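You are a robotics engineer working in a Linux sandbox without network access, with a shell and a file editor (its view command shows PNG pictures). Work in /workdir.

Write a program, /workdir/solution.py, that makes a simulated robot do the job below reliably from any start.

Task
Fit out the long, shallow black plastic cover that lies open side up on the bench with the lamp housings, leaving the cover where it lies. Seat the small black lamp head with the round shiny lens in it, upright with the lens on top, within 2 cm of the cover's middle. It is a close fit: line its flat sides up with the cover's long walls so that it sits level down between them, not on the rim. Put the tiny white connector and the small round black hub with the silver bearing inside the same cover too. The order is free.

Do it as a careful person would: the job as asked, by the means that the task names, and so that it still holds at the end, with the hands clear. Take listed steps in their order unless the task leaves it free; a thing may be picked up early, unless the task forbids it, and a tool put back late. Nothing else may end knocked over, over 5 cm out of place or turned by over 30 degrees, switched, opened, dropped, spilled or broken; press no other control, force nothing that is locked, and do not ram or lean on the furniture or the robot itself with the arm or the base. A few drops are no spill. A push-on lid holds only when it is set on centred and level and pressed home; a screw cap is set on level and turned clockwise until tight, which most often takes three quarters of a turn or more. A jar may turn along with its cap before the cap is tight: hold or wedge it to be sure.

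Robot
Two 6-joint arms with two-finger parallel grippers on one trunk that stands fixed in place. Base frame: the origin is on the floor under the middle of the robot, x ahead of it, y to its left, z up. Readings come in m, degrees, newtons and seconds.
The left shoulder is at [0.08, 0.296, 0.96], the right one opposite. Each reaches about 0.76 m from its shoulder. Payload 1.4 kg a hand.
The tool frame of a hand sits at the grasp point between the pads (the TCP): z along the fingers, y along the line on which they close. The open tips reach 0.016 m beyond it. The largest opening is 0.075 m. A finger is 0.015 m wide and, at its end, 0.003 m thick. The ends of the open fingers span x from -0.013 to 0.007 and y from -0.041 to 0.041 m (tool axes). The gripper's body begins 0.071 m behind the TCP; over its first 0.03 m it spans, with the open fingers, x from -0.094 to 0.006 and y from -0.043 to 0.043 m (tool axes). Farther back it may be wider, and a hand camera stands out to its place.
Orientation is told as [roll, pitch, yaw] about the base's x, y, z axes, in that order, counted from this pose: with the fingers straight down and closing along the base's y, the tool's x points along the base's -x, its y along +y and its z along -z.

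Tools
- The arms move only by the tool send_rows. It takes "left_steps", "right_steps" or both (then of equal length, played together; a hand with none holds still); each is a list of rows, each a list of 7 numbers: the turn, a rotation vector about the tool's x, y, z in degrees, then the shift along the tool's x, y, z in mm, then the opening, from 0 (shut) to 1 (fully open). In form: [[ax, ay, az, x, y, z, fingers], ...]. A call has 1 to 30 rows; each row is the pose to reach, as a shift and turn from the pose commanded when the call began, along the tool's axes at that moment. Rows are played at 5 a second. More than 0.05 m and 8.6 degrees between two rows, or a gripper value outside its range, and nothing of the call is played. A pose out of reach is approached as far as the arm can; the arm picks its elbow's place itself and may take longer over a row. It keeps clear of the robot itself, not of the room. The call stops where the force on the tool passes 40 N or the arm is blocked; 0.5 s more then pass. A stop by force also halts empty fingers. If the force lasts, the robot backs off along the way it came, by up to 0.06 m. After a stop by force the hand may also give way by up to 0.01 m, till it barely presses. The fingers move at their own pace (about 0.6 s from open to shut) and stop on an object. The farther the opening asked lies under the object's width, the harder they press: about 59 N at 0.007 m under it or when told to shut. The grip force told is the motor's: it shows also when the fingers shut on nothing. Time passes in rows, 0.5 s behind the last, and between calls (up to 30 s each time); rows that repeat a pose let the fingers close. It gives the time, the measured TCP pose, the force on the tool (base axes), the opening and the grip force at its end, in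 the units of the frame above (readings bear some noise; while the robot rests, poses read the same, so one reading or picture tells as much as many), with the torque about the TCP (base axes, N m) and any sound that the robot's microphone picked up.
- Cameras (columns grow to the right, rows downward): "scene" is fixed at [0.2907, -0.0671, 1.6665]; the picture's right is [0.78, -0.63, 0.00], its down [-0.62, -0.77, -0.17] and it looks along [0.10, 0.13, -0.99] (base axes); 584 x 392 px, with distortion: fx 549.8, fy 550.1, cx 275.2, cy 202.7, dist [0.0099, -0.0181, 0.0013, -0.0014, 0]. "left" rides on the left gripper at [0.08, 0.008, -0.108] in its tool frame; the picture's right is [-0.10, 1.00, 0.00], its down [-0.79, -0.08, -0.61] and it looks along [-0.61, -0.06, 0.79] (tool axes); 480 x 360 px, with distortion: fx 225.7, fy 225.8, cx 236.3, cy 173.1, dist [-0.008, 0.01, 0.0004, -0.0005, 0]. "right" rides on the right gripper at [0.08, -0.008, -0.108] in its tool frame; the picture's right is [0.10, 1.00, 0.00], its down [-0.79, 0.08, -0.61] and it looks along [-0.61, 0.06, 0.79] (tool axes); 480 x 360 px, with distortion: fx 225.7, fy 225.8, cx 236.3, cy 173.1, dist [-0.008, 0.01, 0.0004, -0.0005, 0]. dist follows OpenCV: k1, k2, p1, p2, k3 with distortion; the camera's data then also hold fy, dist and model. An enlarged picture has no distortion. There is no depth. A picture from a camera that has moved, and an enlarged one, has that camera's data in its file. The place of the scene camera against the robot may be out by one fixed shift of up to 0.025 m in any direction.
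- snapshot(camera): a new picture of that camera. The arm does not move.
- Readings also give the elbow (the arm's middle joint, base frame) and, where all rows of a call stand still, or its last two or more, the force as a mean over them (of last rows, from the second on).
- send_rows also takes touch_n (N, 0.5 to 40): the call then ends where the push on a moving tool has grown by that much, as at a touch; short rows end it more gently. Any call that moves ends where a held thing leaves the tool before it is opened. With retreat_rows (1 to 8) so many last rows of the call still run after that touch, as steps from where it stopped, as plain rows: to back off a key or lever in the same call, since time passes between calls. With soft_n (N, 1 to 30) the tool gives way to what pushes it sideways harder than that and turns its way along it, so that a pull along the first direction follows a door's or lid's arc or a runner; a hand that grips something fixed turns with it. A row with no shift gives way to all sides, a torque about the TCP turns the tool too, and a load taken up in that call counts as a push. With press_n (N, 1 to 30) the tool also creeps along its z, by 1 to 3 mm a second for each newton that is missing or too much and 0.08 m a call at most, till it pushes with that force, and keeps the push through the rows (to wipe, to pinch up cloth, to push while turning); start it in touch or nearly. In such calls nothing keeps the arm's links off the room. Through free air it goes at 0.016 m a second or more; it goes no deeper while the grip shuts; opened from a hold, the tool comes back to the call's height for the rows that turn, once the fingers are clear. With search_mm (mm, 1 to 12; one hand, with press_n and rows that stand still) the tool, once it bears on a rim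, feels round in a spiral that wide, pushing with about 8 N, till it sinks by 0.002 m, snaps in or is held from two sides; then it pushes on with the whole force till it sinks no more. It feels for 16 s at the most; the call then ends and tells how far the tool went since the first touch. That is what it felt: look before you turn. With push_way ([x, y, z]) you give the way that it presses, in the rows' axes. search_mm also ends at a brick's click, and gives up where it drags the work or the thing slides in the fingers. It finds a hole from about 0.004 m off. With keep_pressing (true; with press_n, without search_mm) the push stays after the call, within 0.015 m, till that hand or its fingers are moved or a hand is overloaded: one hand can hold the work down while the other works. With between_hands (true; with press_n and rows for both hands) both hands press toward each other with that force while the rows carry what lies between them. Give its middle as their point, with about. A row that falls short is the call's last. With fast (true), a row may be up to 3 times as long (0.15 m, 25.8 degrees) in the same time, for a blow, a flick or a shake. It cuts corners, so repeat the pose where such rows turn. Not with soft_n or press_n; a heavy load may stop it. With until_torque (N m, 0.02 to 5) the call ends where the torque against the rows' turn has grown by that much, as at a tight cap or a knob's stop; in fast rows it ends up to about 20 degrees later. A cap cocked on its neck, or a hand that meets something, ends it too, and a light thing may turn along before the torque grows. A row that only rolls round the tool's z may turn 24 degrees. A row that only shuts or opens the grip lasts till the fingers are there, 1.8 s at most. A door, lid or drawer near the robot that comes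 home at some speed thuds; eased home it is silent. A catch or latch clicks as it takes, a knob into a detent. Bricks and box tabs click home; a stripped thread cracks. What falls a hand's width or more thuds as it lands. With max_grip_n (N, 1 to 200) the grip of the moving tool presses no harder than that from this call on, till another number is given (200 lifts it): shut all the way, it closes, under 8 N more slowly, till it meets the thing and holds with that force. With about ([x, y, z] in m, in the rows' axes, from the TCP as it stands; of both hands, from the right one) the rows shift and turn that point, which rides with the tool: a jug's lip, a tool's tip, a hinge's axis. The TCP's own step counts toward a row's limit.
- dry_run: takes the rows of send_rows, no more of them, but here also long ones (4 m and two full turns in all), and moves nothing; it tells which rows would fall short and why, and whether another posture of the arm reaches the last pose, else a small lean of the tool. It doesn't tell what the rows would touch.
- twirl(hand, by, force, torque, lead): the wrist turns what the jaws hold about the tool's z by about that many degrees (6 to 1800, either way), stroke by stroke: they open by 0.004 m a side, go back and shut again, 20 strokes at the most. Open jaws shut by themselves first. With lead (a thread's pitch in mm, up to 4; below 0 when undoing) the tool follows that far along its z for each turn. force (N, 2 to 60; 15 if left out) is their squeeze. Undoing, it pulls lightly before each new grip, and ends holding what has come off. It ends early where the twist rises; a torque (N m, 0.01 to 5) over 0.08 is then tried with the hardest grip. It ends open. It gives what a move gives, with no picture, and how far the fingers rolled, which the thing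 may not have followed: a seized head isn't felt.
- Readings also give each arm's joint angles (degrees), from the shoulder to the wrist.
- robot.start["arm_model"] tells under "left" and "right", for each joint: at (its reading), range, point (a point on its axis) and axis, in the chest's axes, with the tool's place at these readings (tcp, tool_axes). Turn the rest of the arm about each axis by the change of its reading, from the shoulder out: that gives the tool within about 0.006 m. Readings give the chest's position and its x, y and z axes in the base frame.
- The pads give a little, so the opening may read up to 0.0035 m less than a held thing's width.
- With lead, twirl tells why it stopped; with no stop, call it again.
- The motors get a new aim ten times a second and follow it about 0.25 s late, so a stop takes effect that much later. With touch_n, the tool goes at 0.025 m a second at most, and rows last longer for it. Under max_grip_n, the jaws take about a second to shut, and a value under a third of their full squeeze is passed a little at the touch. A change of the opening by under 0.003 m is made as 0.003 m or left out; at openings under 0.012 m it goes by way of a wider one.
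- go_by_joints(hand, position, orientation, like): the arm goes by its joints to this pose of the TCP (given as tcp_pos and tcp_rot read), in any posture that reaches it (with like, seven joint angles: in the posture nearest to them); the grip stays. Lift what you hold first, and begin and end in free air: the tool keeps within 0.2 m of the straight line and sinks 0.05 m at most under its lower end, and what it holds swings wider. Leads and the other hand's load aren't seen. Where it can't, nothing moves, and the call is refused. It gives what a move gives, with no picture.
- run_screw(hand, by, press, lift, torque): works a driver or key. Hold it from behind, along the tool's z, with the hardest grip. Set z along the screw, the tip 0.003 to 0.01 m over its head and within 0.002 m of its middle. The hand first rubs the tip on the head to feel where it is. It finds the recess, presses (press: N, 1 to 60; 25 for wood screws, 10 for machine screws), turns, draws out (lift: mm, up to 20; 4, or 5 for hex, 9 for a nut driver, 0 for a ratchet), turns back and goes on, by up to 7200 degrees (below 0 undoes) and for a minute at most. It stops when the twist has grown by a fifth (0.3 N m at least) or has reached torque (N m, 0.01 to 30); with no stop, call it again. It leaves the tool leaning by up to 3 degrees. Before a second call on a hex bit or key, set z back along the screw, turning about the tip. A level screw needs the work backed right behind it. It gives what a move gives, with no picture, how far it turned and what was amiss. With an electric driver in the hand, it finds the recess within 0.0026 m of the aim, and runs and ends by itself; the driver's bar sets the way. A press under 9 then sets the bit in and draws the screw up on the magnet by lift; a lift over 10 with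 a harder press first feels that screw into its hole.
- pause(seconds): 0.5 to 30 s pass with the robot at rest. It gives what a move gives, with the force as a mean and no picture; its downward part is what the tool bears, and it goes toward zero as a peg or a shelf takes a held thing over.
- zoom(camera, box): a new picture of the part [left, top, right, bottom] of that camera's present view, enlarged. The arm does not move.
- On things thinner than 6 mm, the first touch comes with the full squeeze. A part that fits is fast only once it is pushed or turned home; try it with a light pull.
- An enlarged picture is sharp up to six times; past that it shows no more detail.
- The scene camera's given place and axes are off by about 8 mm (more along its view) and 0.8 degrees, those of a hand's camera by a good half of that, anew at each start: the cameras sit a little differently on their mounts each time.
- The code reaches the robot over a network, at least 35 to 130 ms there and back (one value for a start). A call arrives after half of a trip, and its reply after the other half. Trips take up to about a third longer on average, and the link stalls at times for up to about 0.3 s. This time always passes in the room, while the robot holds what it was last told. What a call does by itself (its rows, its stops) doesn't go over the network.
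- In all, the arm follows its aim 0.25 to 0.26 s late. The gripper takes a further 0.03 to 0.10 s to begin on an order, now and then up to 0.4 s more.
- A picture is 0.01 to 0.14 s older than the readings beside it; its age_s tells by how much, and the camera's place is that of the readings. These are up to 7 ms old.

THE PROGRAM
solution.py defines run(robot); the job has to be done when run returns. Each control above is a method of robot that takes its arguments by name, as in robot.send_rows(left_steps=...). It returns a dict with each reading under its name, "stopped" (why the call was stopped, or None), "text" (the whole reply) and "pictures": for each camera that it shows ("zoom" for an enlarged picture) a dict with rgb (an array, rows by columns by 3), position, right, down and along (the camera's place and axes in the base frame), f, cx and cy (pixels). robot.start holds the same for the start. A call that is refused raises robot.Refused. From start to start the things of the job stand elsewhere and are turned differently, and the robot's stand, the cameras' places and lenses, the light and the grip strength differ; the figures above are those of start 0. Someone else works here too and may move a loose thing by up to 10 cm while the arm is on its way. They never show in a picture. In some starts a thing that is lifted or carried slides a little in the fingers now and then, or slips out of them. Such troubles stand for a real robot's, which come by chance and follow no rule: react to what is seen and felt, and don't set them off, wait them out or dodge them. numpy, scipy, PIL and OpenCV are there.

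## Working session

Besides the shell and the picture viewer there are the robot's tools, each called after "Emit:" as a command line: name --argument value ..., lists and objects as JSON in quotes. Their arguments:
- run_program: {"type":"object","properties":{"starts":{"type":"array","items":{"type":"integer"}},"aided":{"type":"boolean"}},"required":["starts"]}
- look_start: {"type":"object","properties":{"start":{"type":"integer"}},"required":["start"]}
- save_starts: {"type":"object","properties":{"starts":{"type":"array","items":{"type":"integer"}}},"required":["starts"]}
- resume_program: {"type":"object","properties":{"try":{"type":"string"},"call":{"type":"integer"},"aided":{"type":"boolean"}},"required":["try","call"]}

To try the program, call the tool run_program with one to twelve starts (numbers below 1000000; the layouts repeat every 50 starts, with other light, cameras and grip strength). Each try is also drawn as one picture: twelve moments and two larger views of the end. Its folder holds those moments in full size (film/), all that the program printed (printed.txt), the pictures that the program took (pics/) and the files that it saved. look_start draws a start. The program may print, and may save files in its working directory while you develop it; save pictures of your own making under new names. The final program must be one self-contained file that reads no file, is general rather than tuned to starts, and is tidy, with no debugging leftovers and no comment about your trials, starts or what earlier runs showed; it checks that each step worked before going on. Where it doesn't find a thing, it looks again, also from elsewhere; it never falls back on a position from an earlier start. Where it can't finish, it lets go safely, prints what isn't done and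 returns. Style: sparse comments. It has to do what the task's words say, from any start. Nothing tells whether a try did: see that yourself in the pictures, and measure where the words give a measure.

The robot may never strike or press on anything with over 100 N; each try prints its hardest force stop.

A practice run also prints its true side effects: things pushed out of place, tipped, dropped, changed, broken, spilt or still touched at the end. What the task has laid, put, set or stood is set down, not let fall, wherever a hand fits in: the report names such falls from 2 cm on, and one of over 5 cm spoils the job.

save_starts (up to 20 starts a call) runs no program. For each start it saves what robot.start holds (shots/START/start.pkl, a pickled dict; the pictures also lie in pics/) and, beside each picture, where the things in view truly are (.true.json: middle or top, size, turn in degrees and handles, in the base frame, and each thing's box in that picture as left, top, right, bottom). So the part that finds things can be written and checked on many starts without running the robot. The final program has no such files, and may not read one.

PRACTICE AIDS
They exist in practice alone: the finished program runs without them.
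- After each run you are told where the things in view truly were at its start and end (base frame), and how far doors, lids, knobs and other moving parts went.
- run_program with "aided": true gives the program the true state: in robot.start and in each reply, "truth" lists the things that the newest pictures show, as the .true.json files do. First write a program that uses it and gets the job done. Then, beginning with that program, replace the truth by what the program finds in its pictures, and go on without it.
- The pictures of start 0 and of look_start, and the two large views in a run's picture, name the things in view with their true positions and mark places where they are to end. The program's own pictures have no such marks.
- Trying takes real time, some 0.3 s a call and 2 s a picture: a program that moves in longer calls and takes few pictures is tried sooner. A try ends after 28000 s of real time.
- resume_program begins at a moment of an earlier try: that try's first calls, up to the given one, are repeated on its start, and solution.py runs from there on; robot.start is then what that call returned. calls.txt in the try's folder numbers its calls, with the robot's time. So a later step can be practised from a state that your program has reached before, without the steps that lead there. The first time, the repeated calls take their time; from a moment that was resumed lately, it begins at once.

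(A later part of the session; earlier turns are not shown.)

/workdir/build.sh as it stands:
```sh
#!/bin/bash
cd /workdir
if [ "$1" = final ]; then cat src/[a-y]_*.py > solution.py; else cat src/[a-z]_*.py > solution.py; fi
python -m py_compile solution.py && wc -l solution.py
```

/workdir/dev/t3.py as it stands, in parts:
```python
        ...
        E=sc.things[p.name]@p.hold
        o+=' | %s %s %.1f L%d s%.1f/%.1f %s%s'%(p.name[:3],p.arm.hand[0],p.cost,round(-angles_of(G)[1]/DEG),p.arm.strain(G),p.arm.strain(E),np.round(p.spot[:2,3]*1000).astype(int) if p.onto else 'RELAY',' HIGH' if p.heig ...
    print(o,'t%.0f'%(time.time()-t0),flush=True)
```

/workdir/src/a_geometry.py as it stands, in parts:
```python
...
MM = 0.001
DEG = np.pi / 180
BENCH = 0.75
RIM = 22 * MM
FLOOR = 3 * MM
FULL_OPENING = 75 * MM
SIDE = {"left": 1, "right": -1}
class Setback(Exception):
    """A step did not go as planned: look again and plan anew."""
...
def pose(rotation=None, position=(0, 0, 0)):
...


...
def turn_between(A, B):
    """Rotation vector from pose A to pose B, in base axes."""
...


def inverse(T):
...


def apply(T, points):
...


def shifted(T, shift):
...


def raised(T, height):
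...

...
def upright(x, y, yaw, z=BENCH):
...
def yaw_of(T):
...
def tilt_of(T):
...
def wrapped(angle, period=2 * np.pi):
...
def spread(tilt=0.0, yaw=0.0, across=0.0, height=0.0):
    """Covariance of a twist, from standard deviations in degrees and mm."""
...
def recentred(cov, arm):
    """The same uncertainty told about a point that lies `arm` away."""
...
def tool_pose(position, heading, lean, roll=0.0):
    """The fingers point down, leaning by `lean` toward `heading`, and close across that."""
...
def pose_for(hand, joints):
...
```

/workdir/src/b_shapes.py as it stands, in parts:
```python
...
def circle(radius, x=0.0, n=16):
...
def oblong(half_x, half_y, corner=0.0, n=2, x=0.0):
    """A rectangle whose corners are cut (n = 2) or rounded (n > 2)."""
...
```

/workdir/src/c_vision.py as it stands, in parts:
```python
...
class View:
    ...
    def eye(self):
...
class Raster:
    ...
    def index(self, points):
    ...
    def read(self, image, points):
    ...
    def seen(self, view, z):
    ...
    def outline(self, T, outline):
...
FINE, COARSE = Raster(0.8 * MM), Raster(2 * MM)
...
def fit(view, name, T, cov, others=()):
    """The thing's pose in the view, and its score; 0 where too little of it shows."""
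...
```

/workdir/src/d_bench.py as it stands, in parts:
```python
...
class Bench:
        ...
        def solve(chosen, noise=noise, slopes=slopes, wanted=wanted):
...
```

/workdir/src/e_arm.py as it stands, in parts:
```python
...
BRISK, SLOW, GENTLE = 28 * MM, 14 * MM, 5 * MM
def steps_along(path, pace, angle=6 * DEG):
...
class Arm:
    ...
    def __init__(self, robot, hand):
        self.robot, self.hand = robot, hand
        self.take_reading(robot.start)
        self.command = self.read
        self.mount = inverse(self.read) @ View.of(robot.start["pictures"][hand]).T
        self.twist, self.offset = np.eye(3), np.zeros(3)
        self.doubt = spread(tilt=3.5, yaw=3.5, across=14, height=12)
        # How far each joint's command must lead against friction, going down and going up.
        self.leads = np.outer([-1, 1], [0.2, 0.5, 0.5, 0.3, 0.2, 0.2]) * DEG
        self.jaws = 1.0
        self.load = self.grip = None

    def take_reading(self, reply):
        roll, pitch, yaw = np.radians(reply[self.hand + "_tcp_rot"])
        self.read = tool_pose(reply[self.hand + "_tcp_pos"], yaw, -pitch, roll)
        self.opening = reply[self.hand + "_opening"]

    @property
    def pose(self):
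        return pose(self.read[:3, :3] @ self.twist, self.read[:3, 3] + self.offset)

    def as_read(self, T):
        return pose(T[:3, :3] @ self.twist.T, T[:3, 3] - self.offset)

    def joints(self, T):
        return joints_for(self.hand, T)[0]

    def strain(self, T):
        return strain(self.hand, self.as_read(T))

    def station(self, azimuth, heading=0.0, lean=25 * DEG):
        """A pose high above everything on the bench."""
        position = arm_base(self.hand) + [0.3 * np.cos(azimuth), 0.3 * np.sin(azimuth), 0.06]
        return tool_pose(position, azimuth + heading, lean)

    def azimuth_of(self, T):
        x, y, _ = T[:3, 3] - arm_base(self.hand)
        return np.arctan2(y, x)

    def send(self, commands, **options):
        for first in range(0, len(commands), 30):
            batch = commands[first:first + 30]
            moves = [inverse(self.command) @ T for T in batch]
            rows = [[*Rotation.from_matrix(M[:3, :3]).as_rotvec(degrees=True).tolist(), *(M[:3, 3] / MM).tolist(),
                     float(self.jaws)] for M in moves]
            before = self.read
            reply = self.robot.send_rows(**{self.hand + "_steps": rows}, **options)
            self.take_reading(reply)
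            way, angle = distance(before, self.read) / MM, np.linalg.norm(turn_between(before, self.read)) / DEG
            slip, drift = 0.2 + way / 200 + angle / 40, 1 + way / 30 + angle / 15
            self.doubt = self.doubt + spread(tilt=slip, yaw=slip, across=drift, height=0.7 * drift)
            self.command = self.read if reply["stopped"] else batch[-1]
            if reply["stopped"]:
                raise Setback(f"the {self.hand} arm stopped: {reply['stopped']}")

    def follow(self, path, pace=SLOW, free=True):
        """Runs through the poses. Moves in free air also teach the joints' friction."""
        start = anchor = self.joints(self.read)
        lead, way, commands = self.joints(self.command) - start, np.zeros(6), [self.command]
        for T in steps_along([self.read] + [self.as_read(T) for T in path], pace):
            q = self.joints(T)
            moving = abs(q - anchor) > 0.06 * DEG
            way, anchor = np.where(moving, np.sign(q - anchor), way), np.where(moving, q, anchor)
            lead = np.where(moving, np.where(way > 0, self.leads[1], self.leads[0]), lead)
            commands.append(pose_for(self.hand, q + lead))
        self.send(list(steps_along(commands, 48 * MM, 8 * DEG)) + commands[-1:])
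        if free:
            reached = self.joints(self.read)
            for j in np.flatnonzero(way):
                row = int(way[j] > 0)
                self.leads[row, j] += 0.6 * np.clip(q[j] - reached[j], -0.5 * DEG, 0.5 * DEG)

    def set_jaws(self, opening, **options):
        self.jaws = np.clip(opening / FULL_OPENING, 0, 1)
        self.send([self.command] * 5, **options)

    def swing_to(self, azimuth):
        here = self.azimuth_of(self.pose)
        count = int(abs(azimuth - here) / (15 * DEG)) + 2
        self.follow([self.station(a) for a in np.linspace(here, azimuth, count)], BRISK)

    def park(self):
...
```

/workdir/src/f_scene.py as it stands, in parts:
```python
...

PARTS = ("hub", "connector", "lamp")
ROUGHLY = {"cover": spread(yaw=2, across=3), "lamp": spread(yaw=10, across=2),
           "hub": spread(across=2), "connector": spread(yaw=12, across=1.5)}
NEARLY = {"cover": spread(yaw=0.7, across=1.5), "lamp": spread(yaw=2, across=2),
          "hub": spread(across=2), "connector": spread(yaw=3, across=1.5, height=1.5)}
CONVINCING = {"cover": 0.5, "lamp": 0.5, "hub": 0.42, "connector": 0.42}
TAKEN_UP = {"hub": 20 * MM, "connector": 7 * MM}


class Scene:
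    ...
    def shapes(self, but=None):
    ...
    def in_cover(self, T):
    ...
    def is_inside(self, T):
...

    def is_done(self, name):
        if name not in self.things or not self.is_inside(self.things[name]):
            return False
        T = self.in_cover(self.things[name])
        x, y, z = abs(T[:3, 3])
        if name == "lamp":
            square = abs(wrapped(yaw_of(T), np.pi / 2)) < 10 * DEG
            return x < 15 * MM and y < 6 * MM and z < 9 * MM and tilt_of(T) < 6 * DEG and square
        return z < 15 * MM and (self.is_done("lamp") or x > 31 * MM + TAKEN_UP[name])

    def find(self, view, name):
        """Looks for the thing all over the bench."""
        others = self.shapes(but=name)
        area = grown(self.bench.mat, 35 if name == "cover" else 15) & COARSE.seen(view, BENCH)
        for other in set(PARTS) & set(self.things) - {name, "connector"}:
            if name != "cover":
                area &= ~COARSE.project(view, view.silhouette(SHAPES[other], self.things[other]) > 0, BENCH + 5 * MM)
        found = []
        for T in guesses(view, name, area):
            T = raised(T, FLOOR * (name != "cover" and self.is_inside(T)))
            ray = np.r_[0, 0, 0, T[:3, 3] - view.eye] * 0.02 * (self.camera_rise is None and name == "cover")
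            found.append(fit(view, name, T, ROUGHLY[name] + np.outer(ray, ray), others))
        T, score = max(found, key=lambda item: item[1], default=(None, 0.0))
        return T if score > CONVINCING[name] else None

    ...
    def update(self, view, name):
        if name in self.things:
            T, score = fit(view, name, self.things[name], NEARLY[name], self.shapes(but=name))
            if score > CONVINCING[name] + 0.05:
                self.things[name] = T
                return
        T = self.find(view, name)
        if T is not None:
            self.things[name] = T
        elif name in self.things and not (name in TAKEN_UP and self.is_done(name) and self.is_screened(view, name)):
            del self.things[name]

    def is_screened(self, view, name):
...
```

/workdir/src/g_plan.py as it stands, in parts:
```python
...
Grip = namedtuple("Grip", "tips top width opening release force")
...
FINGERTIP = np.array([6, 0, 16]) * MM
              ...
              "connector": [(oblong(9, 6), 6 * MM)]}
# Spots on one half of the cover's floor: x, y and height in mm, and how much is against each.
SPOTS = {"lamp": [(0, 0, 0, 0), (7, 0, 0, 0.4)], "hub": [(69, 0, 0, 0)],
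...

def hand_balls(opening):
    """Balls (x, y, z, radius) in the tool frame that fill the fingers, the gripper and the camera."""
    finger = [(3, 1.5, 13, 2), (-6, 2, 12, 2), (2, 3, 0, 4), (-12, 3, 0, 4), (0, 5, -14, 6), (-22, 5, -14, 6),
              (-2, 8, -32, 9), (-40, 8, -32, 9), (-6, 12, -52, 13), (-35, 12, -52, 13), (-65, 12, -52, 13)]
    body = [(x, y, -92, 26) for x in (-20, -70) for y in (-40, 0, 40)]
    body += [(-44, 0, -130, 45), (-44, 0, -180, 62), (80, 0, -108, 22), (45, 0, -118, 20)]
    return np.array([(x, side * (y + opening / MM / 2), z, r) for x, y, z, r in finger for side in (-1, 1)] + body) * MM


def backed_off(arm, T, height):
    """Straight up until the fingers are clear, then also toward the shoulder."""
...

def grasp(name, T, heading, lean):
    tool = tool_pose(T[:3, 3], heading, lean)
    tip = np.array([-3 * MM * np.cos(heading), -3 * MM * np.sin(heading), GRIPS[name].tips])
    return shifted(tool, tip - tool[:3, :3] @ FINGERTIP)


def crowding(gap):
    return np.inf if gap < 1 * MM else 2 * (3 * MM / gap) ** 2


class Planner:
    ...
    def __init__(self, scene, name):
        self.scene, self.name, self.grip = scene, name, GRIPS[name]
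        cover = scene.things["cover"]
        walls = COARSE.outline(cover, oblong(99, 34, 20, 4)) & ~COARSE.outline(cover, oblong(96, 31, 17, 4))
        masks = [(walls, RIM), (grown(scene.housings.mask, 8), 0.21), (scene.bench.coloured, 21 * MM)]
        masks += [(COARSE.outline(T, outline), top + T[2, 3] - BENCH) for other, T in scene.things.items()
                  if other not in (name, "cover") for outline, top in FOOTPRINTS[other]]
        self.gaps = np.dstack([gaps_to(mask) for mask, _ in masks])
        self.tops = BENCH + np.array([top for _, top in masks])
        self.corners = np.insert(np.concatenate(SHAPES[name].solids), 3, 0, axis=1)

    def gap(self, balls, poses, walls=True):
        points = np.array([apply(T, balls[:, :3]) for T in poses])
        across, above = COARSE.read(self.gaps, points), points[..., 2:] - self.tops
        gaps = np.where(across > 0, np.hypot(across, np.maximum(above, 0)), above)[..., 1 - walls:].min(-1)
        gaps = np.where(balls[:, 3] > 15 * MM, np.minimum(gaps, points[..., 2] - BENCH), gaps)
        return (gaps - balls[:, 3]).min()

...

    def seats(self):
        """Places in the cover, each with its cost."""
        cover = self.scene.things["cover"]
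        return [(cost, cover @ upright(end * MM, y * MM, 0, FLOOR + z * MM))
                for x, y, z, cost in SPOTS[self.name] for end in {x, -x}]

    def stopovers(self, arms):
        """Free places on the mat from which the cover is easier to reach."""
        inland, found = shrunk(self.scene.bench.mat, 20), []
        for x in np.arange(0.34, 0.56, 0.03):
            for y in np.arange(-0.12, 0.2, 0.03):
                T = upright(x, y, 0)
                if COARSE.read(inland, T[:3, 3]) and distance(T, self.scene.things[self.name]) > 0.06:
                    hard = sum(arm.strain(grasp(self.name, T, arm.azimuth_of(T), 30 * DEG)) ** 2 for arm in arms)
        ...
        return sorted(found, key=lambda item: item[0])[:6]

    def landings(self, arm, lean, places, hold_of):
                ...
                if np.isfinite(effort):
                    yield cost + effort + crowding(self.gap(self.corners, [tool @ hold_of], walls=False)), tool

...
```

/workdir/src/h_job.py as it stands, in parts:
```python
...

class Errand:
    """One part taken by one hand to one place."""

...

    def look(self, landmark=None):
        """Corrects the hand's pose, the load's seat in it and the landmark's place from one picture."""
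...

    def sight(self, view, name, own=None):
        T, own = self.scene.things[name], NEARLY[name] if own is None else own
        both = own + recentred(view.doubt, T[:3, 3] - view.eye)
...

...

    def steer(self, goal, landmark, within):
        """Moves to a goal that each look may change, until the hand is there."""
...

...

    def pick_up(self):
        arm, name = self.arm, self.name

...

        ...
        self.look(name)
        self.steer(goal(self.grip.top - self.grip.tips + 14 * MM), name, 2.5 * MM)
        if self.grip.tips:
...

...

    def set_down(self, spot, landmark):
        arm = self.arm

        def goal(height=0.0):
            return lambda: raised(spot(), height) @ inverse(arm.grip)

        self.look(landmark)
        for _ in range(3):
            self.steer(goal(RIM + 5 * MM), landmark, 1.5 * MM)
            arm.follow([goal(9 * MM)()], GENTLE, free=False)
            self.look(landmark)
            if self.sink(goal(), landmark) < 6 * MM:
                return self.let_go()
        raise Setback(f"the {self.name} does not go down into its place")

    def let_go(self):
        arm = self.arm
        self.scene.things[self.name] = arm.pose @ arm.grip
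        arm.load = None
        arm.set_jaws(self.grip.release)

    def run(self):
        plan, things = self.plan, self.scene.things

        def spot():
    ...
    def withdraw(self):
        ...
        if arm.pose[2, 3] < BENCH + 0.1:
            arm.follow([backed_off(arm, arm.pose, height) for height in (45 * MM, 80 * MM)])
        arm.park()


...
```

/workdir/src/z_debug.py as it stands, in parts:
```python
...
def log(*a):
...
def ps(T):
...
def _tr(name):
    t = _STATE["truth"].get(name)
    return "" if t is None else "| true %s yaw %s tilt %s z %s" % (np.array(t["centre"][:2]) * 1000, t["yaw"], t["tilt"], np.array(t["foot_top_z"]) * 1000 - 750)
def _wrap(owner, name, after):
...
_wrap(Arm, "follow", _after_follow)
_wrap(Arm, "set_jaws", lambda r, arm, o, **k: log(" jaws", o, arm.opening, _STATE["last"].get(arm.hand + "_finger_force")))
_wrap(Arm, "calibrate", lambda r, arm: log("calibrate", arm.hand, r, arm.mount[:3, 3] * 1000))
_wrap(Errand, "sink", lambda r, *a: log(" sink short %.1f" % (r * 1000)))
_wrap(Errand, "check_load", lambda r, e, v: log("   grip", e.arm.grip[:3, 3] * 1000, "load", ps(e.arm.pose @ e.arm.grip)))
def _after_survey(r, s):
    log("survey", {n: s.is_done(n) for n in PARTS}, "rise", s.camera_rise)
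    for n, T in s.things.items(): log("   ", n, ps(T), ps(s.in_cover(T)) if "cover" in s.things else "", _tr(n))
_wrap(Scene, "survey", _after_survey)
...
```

View /workdir/v/m1.png

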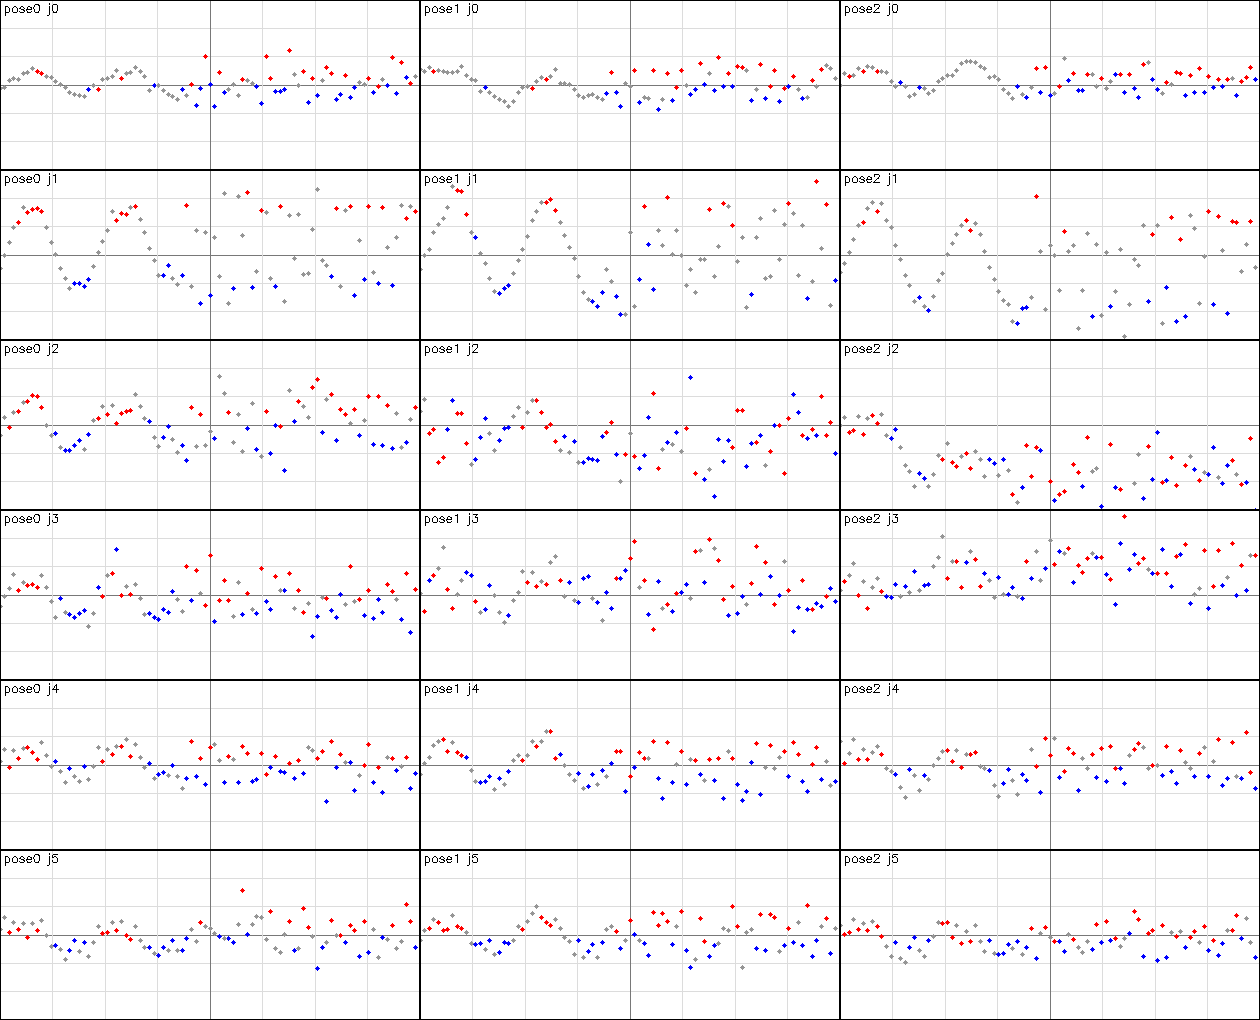

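```bash
cd /workdir; python - <<'E'
p='src/e_arm.py';s=open(p).read()
s=s.replace('''        # How far each joint's command must lead against friction, going down and going up.
        self.leads = np.outer([-1, 1], [0.2, 0.5, 0.5, 0.3, 0.2, 0.2]) * DEG
''','''        # Each joint's command must lead by its sag, and by its friction in the way that it moves.
        self.sag, self.way = np.zeros(6), np.zeros(6)
        self.friction = np.array([0.2, 0.8, 0.35, 0.18, 0.18, 0.18]) * DEG
''')
old=s[s.index('    def follow('):s.index('    def set_jaws(')]
new='''    def follow(self, path, pace=SLOW, free=True):
        """Runs through the poses. Moves in free air also teach the joints' sag and friction."""
        start = anchor = self.joints(self.read)
        lead, commands = self.joints(self.command) - start, [self.command]
        for T in steps_along([self.read] + [self.as_read(T) for T in path], pace):
            q = self.joints(T)
            moving = abs(q - anchor) > 0.08 * DEG
            self.way, anchor = np.where(moving, np.sign(q - anchor), self.way), np.where(moving, q, anchor)
            lead = np.where(moving, self.sag + self.way * self.friction, lead)
            commands.append(pose_for(self.hand, q + lead))
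        self.send(list(steps_along(commands, 48 * MM, 8 * DEG)) + commands[-1:])
        if free:
            short = np.clip(q - self.joints(self.read), -0.8 * DEG, 0.8 * DEG) * (abs(anchor - start) > 0.5 * DEG)
            self.sag += 0.4 * short
            self.friction[:2] = np.clip(self.friction + 0.15 * self.way * short, 0.1 * DEG, 1.2 * DEG)[:2]

    def trim(self, point, shift):
        """Moves a point of the hand a little sideways by the wrist alone, which sticks least."""
        q = self.joints(self.command)
        here, *there = (apply(pose_for(self.hand, q + 1e-3 * dq), point)[:2] for dq in [0, *np.eye(6)[3:5]])
        step = np.r_[0, 0, 0, np.linalg.solve(np.transpose(there - here) / 1e-3, shift[:2]), 0]
        way = np.where(abs(step) > 0.1 * DEG, np.sign(step), self.way)
        self.send([pose_for(self.hand, q + step + (way - self.way) * self.friction)] * 2)
        self.way = way

'''
s=s.replace(old,new)
open(p,'w').write(s)

p='src/a_geometry.py';s=open(p).read()
s=s.replace('''RIM = 22 * MM
FLOOR = 3 * MM
''','''FLOOR, RIB, RING, RIM = 3 * MM, 13 * MM, 17 * MM, 22 * MM
''')
open(p,'w').write(s)

p='src/f_scene.py';s=open(p).read()
s=s.replace('PARTS = ("hub", "connector", "lamp")','PARTS = ("connector", "hub", "lamp")\nHEIGHT = {"connector": 6 * MM, "hub": 29 * MM, "lamp": 56 * MM}')
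s=s.replace('''TAKEN_UP = {"hub": 20 * MM, "connector": 7 * MM}
''','''LEVEL_IN_COVER = {"connector": FLOOR, "hub": RIB, "lamp": RIB}


def askew(name, tilt, height):
    """The uncertainty of a thing that may lie tilted, while the place of its top is known."""
    return recentred(spread(tilt=tilt, height=height), np.array([0, 0, -HEIGHT[name]]))
''')
old=s[s.index('    def is_done('):s.index('    def find(')]
new='''    def is_done(self, name):
        if name not in self.things or not self.is_inside(self.things[name]):
            return False
        T = self.in_cover(self.things[name])
        x, y, z = T[:3, 3]
        if name == "lamp":
            lens = apply(T, (0, 0, HEIGHT[name]))
            square = abs(wrapped(yaw_of(T), np.pi / 2)) < 7 * DEG
            return abs(lens[0]) < 17 * MM and abs(lens[1]) < 9 * MM and z < 18 * MM and tilt_of(T) < 6 * DEG and square
        if name == "hub":
            return z < 21 * MM and (self.is_done("lamp") or not -39 * MM < x < 54 * MM)
        return z < 15 * MM and (self.is_done("lamp") or abs(y) > 11 * MM or not -34 * MM < x < 48 * MM)

    def leeway(self, name):
        """How far a thing may be from where it was last seen."""
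        T = self.things[name]
        loose = name != "cover" and (tilt_of(T) > 4 * DEG or T[2, 3] > BENCH + 6 * MM)
        return NEARLY[name] + askew(name, 2, 1.5) if loose else NEARLY[name]

'''
s=s.replace(old,new)
s=s.replace('''            T = raised(T, FLOOR * (name != "cover" and self.is_inside(T)))
            ray = np.r_[0, 0, 0, T[:3, 3] - view.eye] * 0.02 * (self.camera_rise is None and name == "cover")
            found.append(fit(view, name, T, ROUGHLY[name] + np.outer(ray, ray), others))
''','''            cov, ray = ROUGHLY[name], np.r_[0, 0, 0, (T[:3, 3] - view.eye) / (view.eye[2] - BENCH)]
            if self.camera_rise is None:
                cov = cov + np.outer(ray, ray) * (20 * MM) ** 2
            elif name != "cover" and self.is_inside(T):
                T, cov = shifted(T, -ray[3:] * LEVEL_IN_COVER[name]), cov + askew(name, 10, 2)
            found.append(fit(view, name, T, cov, others))
''')
s=s.replace('self.things[name], NEARLY[name], self.shapes','self.things[name], self.leeway(name), self.shapes')
s=s.replace('not (name in TAKEN_UP and self.is_done(name) and self.is_screened(view, name))','not (name in PARTS and self.is_done(name) and self.is_screened(view, name))')
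open(p,'w').write(s)

p='src/g_plan.py';s=open(p).read()
old=s[s.index('Grip = '):s.index('Plan = ')]
new='''Grip = namedtuple("Grip", "tips width opening release force")
GRIPS = {"lamp": Grip(26 * MM, 56 * MM, 75 * MM, 68 * MM, 40),
         "hub": Grip(12 * MM, 31 * MM, 52 * MM, 44 * MM, 30),
         "connector": Grip(0.0, 12 * MM, 32 * MM, 20 * MM, 20)}
'''
s=s.replace(old,new)
old=s[s.index('# Spots on one half'):s.index('def hand_balls')]
new='''# Spots in the cover: x, y and height in mm, and how much is against each.
SPOTS = {"hub": [(-44, 9, 13, 0), (-44, -9, 13, 0), (60, 0, 17, 6)],
         "connector": [(x, y, z, (z > 3) * 2) for x in (-80, -68) for y in (-17, 17) for z in (3, 11)] + [(57, 0, 13, 2.5)]}


'''
s=s.replace(old,new)
s=s.replace('''        masks = [(walls, RIM), (grown''','''        bosses = COARSE.outline(cover, circle(19, 60)) & ~COARSE.outline(cover, circle(16, 60))
        bosses |= COARSE.outline(cover, circle(4, -70))
        masks = [(walls, RIM), (bosses, RING), (COARSE.outline(cover, oblong(50, 0, x=-15)), RIB)]
        masks += [(grown''')
s=s.replace("def gap(self, balls, poses, walls=True):","def gap(self, balls, poses, with_cover=True):").replace("[..., 1 - walls:]","[..., 0 if with_cover else 3:]").replace("walls=False","with_cover=False")
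old=s[s.index('def grasp('):s.index('def crowding')]
new='''def grasp(name, T, heading, lean):
    heading = heading - yaw_of(T)
    tip = np.array([-3 * MM * np.cos(heading), -3 * MM * np.sin(heading), GRIPS[name].tips])
    return T @ tool_pose(tip, heading, lean) @ pose(position=-FINGERTIP)


'''
s=s.replace(old,new)
old=s[s.index('    def seats('):s.index('    def stopovers')]
new='''    def seats(self):
        """Places in the cover, each with its cost."""
        scene = self.scene
        if self.name == "lamp":
            hub = scene.in_cover(scene.things["hub"])[0, 3] / MM if scene.is_done("hub") else -44
            spots = [(np.clip((hub + 60) / 2, 0, 11) if hub < 0 else 0, 0, RIB / MM, 0)]
        else:
            spots = SPOTS[self.name]
        return [(cost, scene.things["cover"] @ upright(x * MM, y * MM, 0, z * MM)) for x, y, z, cost in spots]

'''
s=s.replace(old,new)
s=s.replace('''                    yield cost + effort + crowding(self.gap(self.corners, [tool @ hold_of], with_cover=False)), tool''','''                    snug = self.gap(self.corners, [tool @ hold_of], with_cover=False) + 4 * MM
                    yield cost + effort + crowding(snug), tool''')
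open(p,'w').write(s)

p='src/h_job.py';s=open(p).read()
s=s.replace("T, own = self.scene.things[name], NEARLY[name] if own is None else own","T, own = self.scene.things[name], self.scene.leeway(name) + unsure").replace("def sight(self, view, name, own=None):","def sight(self, view, name, unsure=0.0):")
old=s[s.index('    def steer('):s.index('    def pick_up(')]
new='''    @property
    def point(self):
        """The point of the hand that has to get to the goal: the load's foot, or else the fingertips."""
        return self.arm.grip[:3, 3] if self.arm.load else FINGERTIP

    def miss(self, goal):
        return apply(goal(), self.point) - apply(self.arm.pose, self.point)

    def steer(self, goal, landmark, within, pace=SLOW):
        """Moves to a goal that each look may change, until the hand is there."""
        for attempt in range(6):
            miss, askew = self.miss(goal), np.linalg.norm(turn_between(goal(), self.arm.pose))
            if np.hypot(*miss[:2]) > 5 * MM or abs(miss[2]) > 4 * MM or askew > 2.5 * DEG:
                self.arm.follow([goal()], pace)
            elif np.hypot(*miss[:2]) > within * (1 + attempt / 5):
                self.arm.trim(self.point, miss)
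            else:
                return
            self.look(landmark)
        if np.hypot(*self.miss(goal)[:2]) > 2 * within or abs(self.miss(goal)[2]) > 8 * MM:
            raise Setback(f"the {self.arm.hand} hand does not get to its place")

    def sink(self, goal, landmark):
        """Lowers the hand to a goal at which it rests on something. Tells how far above it stays."""
        for push in (1.5 * MM, 4 * MM):
            self.arm.follow([shifted(self.arm.pose, self.miss(goal) - (0, 0, push))], GENTLE, free=False)
            self.look(landmark)
            if self.miss(goal)[2] > -1.5 * MM:
                break
        return -self.miss(goal)[2]

'''
s=s.replace(old,new)
s=s.replace("self.grip.top - self.grip.tips","HEIGHT[name] - self.grip.tips")
old=s[s.index('    def set_down('):s.index('    def let_go(')]
new='''    def set_down(self, spot, landmark):
        arm = self.arm
        # On the narrow rib the lamp head would tip, unless it rests against one of the long walls.
        to_wall = WALL_SIDE * 6 * MM if landmark and self.name == "lamp" else 0.0

        def goal(height=0.0, sideways=0.0):
            aside = sideways * self.scene.things["cover"][:3, 1]
            return lambda: shifted(raised(spot(), height), aside) @ inverse(arm.grip)

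        self.look(landmark)
        for _ in range(3):
            self.steer(goal(BENCH + RIM + 7 * MM - spot()[2, 3]), landmark, 1.2 * MM)
            arm.follow([shifted(arm.pose, self.miss(goal(4 * MM)))], GENTLE, free=False)
            self.look(landmark)
            if self.miss(goal(4 * MM))[2] < -4 * MM:
                continue
            if to_wall or np.hypot(*self.miss(goal())[:2]) > 1.5 * MM:
                arm.trim(self.point, self.miss(goal(0, to_wall)))
                self.look(landmark)
            if self.sink(goal(0, to_wall * 0.8), landmark) < 3.5 * MM:
                return self.let_go()
        raise Setback(f"the {self.name} does not go down into its place")

'''
s=s.replace(old,new)
s=s.replace('''            arm.follow([backed_off(arm, arm.pose, height) for height in (45 * MM, 80 * MM)])
''','''            arm.follow([backed_off(arm, arm.pose, height) for height in (45 * MM, 70 * MM)])
            if self.name in self.scene.things and self.origin is not None:
                self.sight(arm.look(self.scene.bench, self.scene.shapes()), self.name, spread(tilt=12, across=3, height=3))
''')
s=s.replace("class Errand:","WALL_SIDE = 1\n\n\nclass Errand:")
open(p,'w').write(s)
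p='src/z_debug.py';s=open(p).read()
s=s.replace('''_wrap(Arm, "set_jaws"''','''_wrap(Arm, "trim", lambda r, arm, p, sh: log(" trim", sh * 1000))
_wrap(Arm, "set_jaws"''')
s=s.replace('''    return "" if t is None else "| true %s yaw %s tilt %s z %s" % (np.array(t["centre"][:2]) * 1000, t["yaw"], t["tilt"], np.array(t["foot_top_z"]) * 1000 - 750)''','''    if t is None: return ""
    c = _STATE["truth"].get("cover"); rel = ""
    if c and name != "cover":
        p = apply(inverse(upright(*c["centre"][:2], c["yaw"] * DEG)), t["centre"]) * 1000
        if abs(p[0]) < 110 and abs(p[1]) < 45: rel = " rel %s" % p
    return "| true %s yaw %s tilt %s z %s%s" % (np.array(t["centre"][:2]) * 1000, t["yaw"], t["tilt"], np.array(t["foot_top_z"]) * 1000 - 750, rel)''')
s=s.replace('''_wrap(Errand, "check_load", lambda r, e, v: log("   grip", e.arm.grip[:3, 3] * 1000, "load", ps(e.arm.pose @ e.arm.grip)))''','''_wrap(Errand, "check_load", lambda r, e, v: log("   grip", e.arm.grip[:3, 3] * 1000, "in cover", ps(raised(e.scene.in_cover(e.arm.pose @ e.arm.grip), 0.75))))''')
s=s.replace('ps(s.in_cover(T)) if','ps(raised(s.in_cover(T), 0.75)) if').replace("{n: s.is_done(n) for n in PARTS}","{n: bool(s.is_done(n)) for n in PARTS}")
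open(p,'w').write(s)
p='dev/t3.py';s=open(p).read()
s=s.replace("p.spot[:2,3]","p.spot[:3,3]")
open(p,'w').write(s)
E
./build.sh; cd dev; timeout 560 python t3.py
```

```text
1440 solution.py
 0 | con l 3.5 L25 s0.0/0.0 RELAY | hub r 2.1 L50 s0.0/0.0 [-44   9  13] | con l 5.9 L45 s0.0/0.0 [57  0 13] | lam l 1.7 L45 s0.0/0.1 [ 8  0 13] t9
 1 | con r 2.5 L15 s0.3/0.3 [-68 -17   3] | hub l 1.3 L40 s0.0/0.0 [-44   9  13] | lam r 1.2 L30 s0.0/0.0 [ 8  0 13] t3
 2 | con r 1.3 L15 s0.3/0.0 [-68  17   3] | hub l 2.2 L45 s0.0/0.2 [-44   9  13] | lam r 0.7 L30 s0.0/0.0 [ 8  0 13] t5
 3 | con r 1.1 L35 s0.0/0.0 [-68  17   3] | hub l 0.9 L35 s0.0/0.1 [-44  -9  13] | lam r 0.7 L20 s0.0/0.0 [ 8  0 13] t5
 4 | con r 4.8 L45 s0.0/0.0 [-80  17   3] | hub l 2.9 L45 s0.0/0.1 [-44  -9  13] | lam r 0.7 L20 s0.0/0.0 [ 8  0 13] t4
 5 | con r 1.6 L15 s0.4/0.3 [-68  17   3] | hub l 3.0 L45 s0.0/0.6 [-44   9  13] | lam r 1.3 L35 s0.0/0.3 [ 8  0 13] t4
 6 | con l 3.4 L35 s0.0/0.0 [-68  17   3] | hub l 1.2 L35 s0.3/0.0 [-44  -9  13] | lam r 0.7 L20 s0.0/0.0 [ 8  0 13] t2
 7 | con r 1.7 L20 s0.7/0.0 [-68  17   3] | hub l 1.0 L35 s0.0/0.0 [-44   9  13] | lam r 1.1 L35 s0.0/0.0 [ 8  0 13] t4
 8 | con r 2.4 L15 s0.0/0.3 [-68  17   3] | hub r 0.8 L30 s0.2/0.0 [-44  -9  13] | lam r 1.0 L25 s0.0/0.0 [ 8  0 13] t4
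 9 | con l 2.8 L25 s0.3/0.5 [-68 -17   3] | hub l 1.0 L30 s0.0/0.3 [-44  -9  13] | lam r 1.1 L30 s0.0/0.3 [ 8  0 13] t4
10 | con r 1.0 L15 s0.0/0.0 [-68  17   3] | hub r 2.1 L40 s0.5/0.0 [-44  -9  13] | lam l 2.0 L45 s0.0/0.3 [ 8  0 13] t6
11 | con r 2.0 L20 s0.0/0.0 [-68  17   3] | hub r 1.1 L35 s0.0/0.0 [-44  -9  13] | lam r 0.9 L25 s0.0/0.3 [ 8  0 13] t5
12 | con l 1.8 L30 s0.3/0.4 [-68  17   3] | hub l 0.7 L25 s0.0/0.0 [-44   9  13] | lam l 1.8 L35 s0.0/0.0 [ 8  0 13] t7
13 | con r 3.6 L35 s0.1/0.0 RELAY | con r 5.5 L30 s0.0/0.0 [57  0 13] | hub l 4.5 L50 s0.0/1.1 [-44  -9  13] | lam r 1.7 L40 s0.0/0.0 [ 8  0 13] t6
14 | con r 2.9 L40 s0.3/0.3 [-80 -17   3] | hub r 1.0 L35 s0.3/0.0 [-44   9  13] | lam l 0.7 L30 s0.0/0.1 [ 8  0 13] t4
15 | con r 1.1 L15 s0.0/0.0 [-68  17   3] | lam l 1.0 L40 s0.0/0.0 [ 8  0 13] | hub l 6.4 L50 s0.7/0.0 RELAY | hub r 5.4 L25 s0.0/0.0 [-44  -9  13] t7
16 | con l 3.3 L40 s0.1/0.6 [-68  17   3] | hub l 1.3 L40 s0.0/0.2 [-44  -9  13] | lam r 2.1 L45 s0.0/0.3 [ 8  0 13] t3
17 | con r 1.7 L30 s0.1/0.3 [-68  17   3] | hub l 0.9 L35 s0.0/0.0 [-44  -9  13] | lam r 0.9 L25 s0.0/0.0 [ 8  0 13] t5
18 | con r 1.2 L15 s0.0/0.3 [-68 -17   3] | hub r 0.6 L25 s0.0/0.0 [-44   9  13] | lam r 0.8 L25 s0.0/0.0 [ 8  0 13] t5
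19 | con r 1.5 L20 s0.7/0.0 [-68  17   3] | hub l 2.0 L45 s0.0/0.2 [-44   9  13] | lam r 2.5 L45 s0.0/0.6 [ 8  0 13] t4
20 | con r 1.0 L30 s0.1/0.3 [-68 -17   3] | hub r 0.8 L30 s0.1/0.0 [-44   9  13] | lam r 1.4 L40 s0.0/0.0 [ 8  0 13] t3
21 | con r 2.1 L25 s0.0/0.1 [-68  17   3] | hub r 2.4 L50 s0.1/0.0 [-44  -9  13] | lam l 2.0 L45 s0.0/0.3 [ 8  0 13] t3
22 | con l 0.9 L20 s0.2/0.0 [-68  17   3] | hub l 0.9 L30 s0.0/0.0 [-44  -9  13] | lam r 1.0 L25 s0.0/0.0 [ 8  0 13] t5
23 | con r 1.3 L15 s0.2/0.4 [-68  17   3] | hub l 1.0 L30 s0.0/0.0 [-44   9  13] | lam r 1.3 L35 s0.0/0.2 [ 8  0 13] t4
24 | con l 1.1 L30 s0.0/0.0 [-68  17   3] | hub l 1.0 L25 s0.2/0.0 [-44   9  13] | lam l 1.4 L35 s0.0/0.0 [ 8  0 13] t5
25 | con r 4.5 L40 s0.0/0.0 RELAY | con r 4.3 L30 s0.0/0.0 [57  0 13] | hub r 1.5 L40 s0.2/0.1 [-44   9  13] | lam r 0.7 L25 s0.0/0.1 [ 8  0 13] t4
26 | con r 1.8 L30 s0.0/0.1 [-68 -17   3] | hub r 0.9 L30 s0.0/0.1 [-44   9  13] | lam r 0.7 L20 s0.0/0.0 [ 8  0 13] t3
27 | con l 1.1 L30 s0.0/0.0 [-68 -17   3] | hub l 0.8 L25 s0.0/0.0 [-44   9  13] | lam r 0.8 L25 s0.1/0.0 [ 8  0 13] t5
28 | con r 1.0 L30 s0.0/0.1 [-68 -17   3] | hub r 0.8 L30 s0.2/0.1 [-44   9  13] | lam r 0.9 L20 s0.0/0.0 [ 8  0 13] t4
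29 | con r 4.8 L30 s0.2/0.0 RELAY | con r 4.3 L30 s0.0/0.0 [57  0 13] | hub l 1.4 L40 s0.0/0.4 [-44  -9  13] | lam r 1.1 L35 s0.0/0.2 [ 8  0 13] t5
30 | con l 3.9 L40 s0.0/0.6 [-80  17   3] | hub l 1.2 L35 s0.0/0.1 [-44  -9  13] | lam r 0.9 L25 s0.0/0.0 [ 8  0 13] t3
31 | con l 4.8 L40 s0.0/0.0 RELAY | con r 4.7 L40 s0.0/0.2 [57  0 13] | hub l 3.5 L20 s0.0/0.0 RELAY | hub r 4.5 L50 s0.2/0.9 [-44   9  13] | lam l 2.5 L50 s0.0/0.3 [ 8  0 13] t6
32 | con r 5.0 L40 s0.0/0.4 [-68  17  11] | hub l 4.7 L45 s0.0/1.0 [-44  -9  13] | lam r 3.6 L55 s0.0/0.0 [ 8  0 13] t3
33 | con r 1.0 L30 s0.0/0.0 [-68  17   3] | hub l 1.0 L30 s0.0/0.3 [-44  -9  13] | lam r 1.9 L30 s0.0/0.0 [ 8  0 13] t6
34 | con r 1.6 L30 s0.0/0.0 [-68  17   3] | hub l 0.8 L30 s0.0/0.0 [-44  -9  13] | lam r 2.8 L20 s0.0/0.2 [ 8  0 13] HIGH t5
35 | con l 3.3 L20 s0.0/0.0 RELAY | con r 4.3 L30 s0.1/0.0 [57  0 13] | hub r 1.5 L40 s0.4/0.0 [-44   9  13] | lam r 0.7 L25 s0.0/0.0 [ 8  0 13] t7
36 | con l 1.1 L30 s0.1/0.0 [-68  17   3] | hub l 3.1 L30 s0.0/0.0 [-44  -9  13] | lam r 0.8 L20 s0.0/0.0 [ 8  0 13] t7
37 | con l 4.3 L30 s0.0/0.0 [57  0 13] | hub l 2.6 L45 s0.0/0.2 [-44   9  13] | lam l 1.0 L35 s0.0/0.0 [ 8  0 13] t2
38 | con l 0.7 L20 s0.0/0.0 [-68  17   3] | hub l 0.6 L25 s0.0/0.0 [-44  -9  13] | lam r 1.0 L30 s0.0/0.0 [ 8  0 13] t4
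39 | con r 3.5 L30 s0.0/0.0 [-68 -17   3] | hub l 1.0 L30 s0.0/0.2 [-44   9  13] | lam l 0.7 L25 s0.0/0.0 [ 8  0 13] t4
```

Emit:
run_program --starts '[8,18,3,1]' --aided true

```text
start 8: the program ran to its end; ended at 434 s after 472 calls; force stops 0; side effects: none; picture: runs/010_start8/film.png
truly, at the start (base frame, m): lamp head middle [0.344, -0.009, 0.778], turned -144.0 degrees; black yoke cover middle [0.527, -0.082, 0.761], turned 25.0 degrees; dropped connector middle [0.4, -0.048, 0.753], turned -13.0 degrees; red-dot spindle hub middle [0.446, 0.105, 0.761], turned 25.0 degrees; insulating tape middle [0.347, 0.148, 0.759], turned 45.0 degrees; red-dot hub bearing middle [0.446, 0.105, 0.775], slid to 0.0 (shut 0.0, open 0.007); black lamp housing middle [0.678, 0.131, 0.845], turned 31.0 degrees
truly, at the end (base frame, m): lamp head middle [0.344, -0.009, 0.778], turned -144.0 degrees; black yoke cover middle [0.528, -0.081, 0.761], turned 24.0 degrees; dropped connector middle [0.461, 0.028, 0.753], turned -31.0 degrees; red-dot spindle hub middle [0.446, 0.105, 0.761], turned 25.0 degrees; black lamp housing middle [0.595, 0.529, 0.845], turned 55.0 degrees
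truly, parts that move: red-dot hub bearing slides from 0 (shut) to 7 (open) mm: 0 at the start, 0 to 0 on the way, 0 at the end
113 the connector does not go down into its place
197 the connector does not go down into its place
232 the connector does not go down into its place
261 the connector is not where it was
323 the connector does not go down into its place
345 the right hand does not get to its place
374 the connector is not where it was
399 the connector is not where it was
424 the connector is not where it was
433 not done: connector, hub, lamp

start 18: the program ran to its end; ended at 414 s after 430 calls; force stops 0; side effects: none; picture: runs/010_start18/film.png
truly, at the start (base frame, m): lamp head middle [0.309, 0.052, 0.778], turned -158.0 degrees; black yoke cover middle [0.515, -0.115, 0.761], turned 14.0 degrees; dropped connector middle [0.358, -0.053, 0.753], turned 5.0 degrees; red-dot spindle hub middle [0.419, 0.087, 0.761], turned -67.0 degrees; insulating tape middle [0.347, 0.148, 0.759], turned 45.0 degrees; red-dot hub bearing middle [0.419, 0.087, 0.775], slid to 0.0 (shut 0.0, open 0.007)
truly, at the end (base frame, m): lamp head middle [0.309, 0.052, 0.778], turned -158.0 degrees; black yoke cover middle [0.515, -0.113, 0.761], turned 13.0 degrees; dropped connector middle [0.42, -0.021, 0.756], turned 16.0 degrees; red-dot spindle hub middle [0.419, 0.087, 0.761], turned -67.0 degrees; black lamp housing middle [0.595, 0.529, 0.845], turned 55.0 degrees
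truly, parts that move: red-dot hub bearing slides from 0 (shut) to 7 (open) mm: 0 at the start, 0 to 0 on the way, 0 at the end
75 the connector is not where it was
146 the connector does not go down into its place
226 the connector does not go down into its place
313 the connector does not go down into its place
359 the connector is not where it was
382 the connector is not where it was
405 the connector is not where it was
412 not done: connector, hub, lamp

start 3: the program ran to its end; ended at 327 s after 320 calls; force stops 0; side effects: none; picture: runs/010_start3/film.png
truly, at the start (base frame, m): lamp head middle [0.354, 0.021, 0.778], turned -138.0 degrees; black yoke cover middle [0.518, -0.105, 0.761], turned -105.0 degrees; dropped connector middle [0.366, -0.102, 0.752], turned 163.0 degrees; red-dot spindle hub middle [0.468, 0.168, 0.761], turned 171.0 degrees; insulating tape middle [0.347, 0.148, 0.759], turned 45.0 degrees; red-dot hub bearing middle [0.468, 0.168, 0.775], slid to 0.0 (shut 0.0, open 0.007); black lamp housing middle [0.678, 0.131, 0.845], turned 31.0 degrees
truly, at the end (base frame, m): lamp head middle [0.354, 0.021, 0.778], turned -138.0 degrees; black yoke cover middle [0.518, -0.105, 0.761], turned -105.0 degrees; dropped connector middle [0.358, -0.105, 0.75], turned 161.0 degrees; red-dot spindle hub middle [0.468, 0.168, 0.761], turned 171.0 degrees
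truly, parts that move: red-dot hub bearing slides from 0 (shut) to 7 (open) mm: 0 at the start, 0 to 0 on the way, 0 at the end
110 the right hand does not get to its place
163 the fingers do not get down to the connector
194 the fingers do not get down to the connector
227 the fingers do not get down to the connector
260 the fingers do not get down to the connector
290 the fingers do not get down to the connector
317 the connector is not where it was
326 not done: connector, hub, lamp

start 1: the program ran to its end; ended at 652 s after 774 calls; force stops 0; side effects: none; picture: runs/010_start1/film.png
truly, at the start (base frame, m): lamp head middle [0.377, -0.009, 0.778], turned -47.0 degrees; black yoke cover middle [0.567, -0.079, 0.761], turned 22.0 degrees; dropped connector middle [0.451, -0.153, 0.753], turned -54.0 degrees; red-dot spindle hub middle [0.506, 0.194, 0.761], turned -50.0 degrees; insulating tape middle [0.347, 0.148, 0.759], turned 45.0 degrees; red-dot hub bearing middle [0.506, 0.194, 0.775], slid to 0.0 (shut 0.0, open 0.007); black lamp housing middle [0.678, 0.131, 0.845], turned 31.0 degrees
truly, at the end (base frame, m): lamp head middle [0.377, -0.009, 0.778], turned -47.0 degrees; black yoke cover middle [0.567, -0.079, 0.761], turned 22.0 degrees; dropped connector middle [0.508, -0.118, 0.757], turned 128.0 degrees; red-dot spindle hub middle [0.486, 0.203, 0.761], turned -52.0 degrees
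truly, parts that move: red-dot hub bearing slides from 0 (shut) to 7 (open) mm: 0 at the start, 0 to 0 on the way, 0 at the end
75 the connector is not where it was
153 the connector does not go down into its place
262 the connector does not go down into its place
361 the right hand does not get to its place
520 the left hand does not get to its place
604 the cover is not where it was
641 the hub does not go down into its place
652 not done: lamp
```

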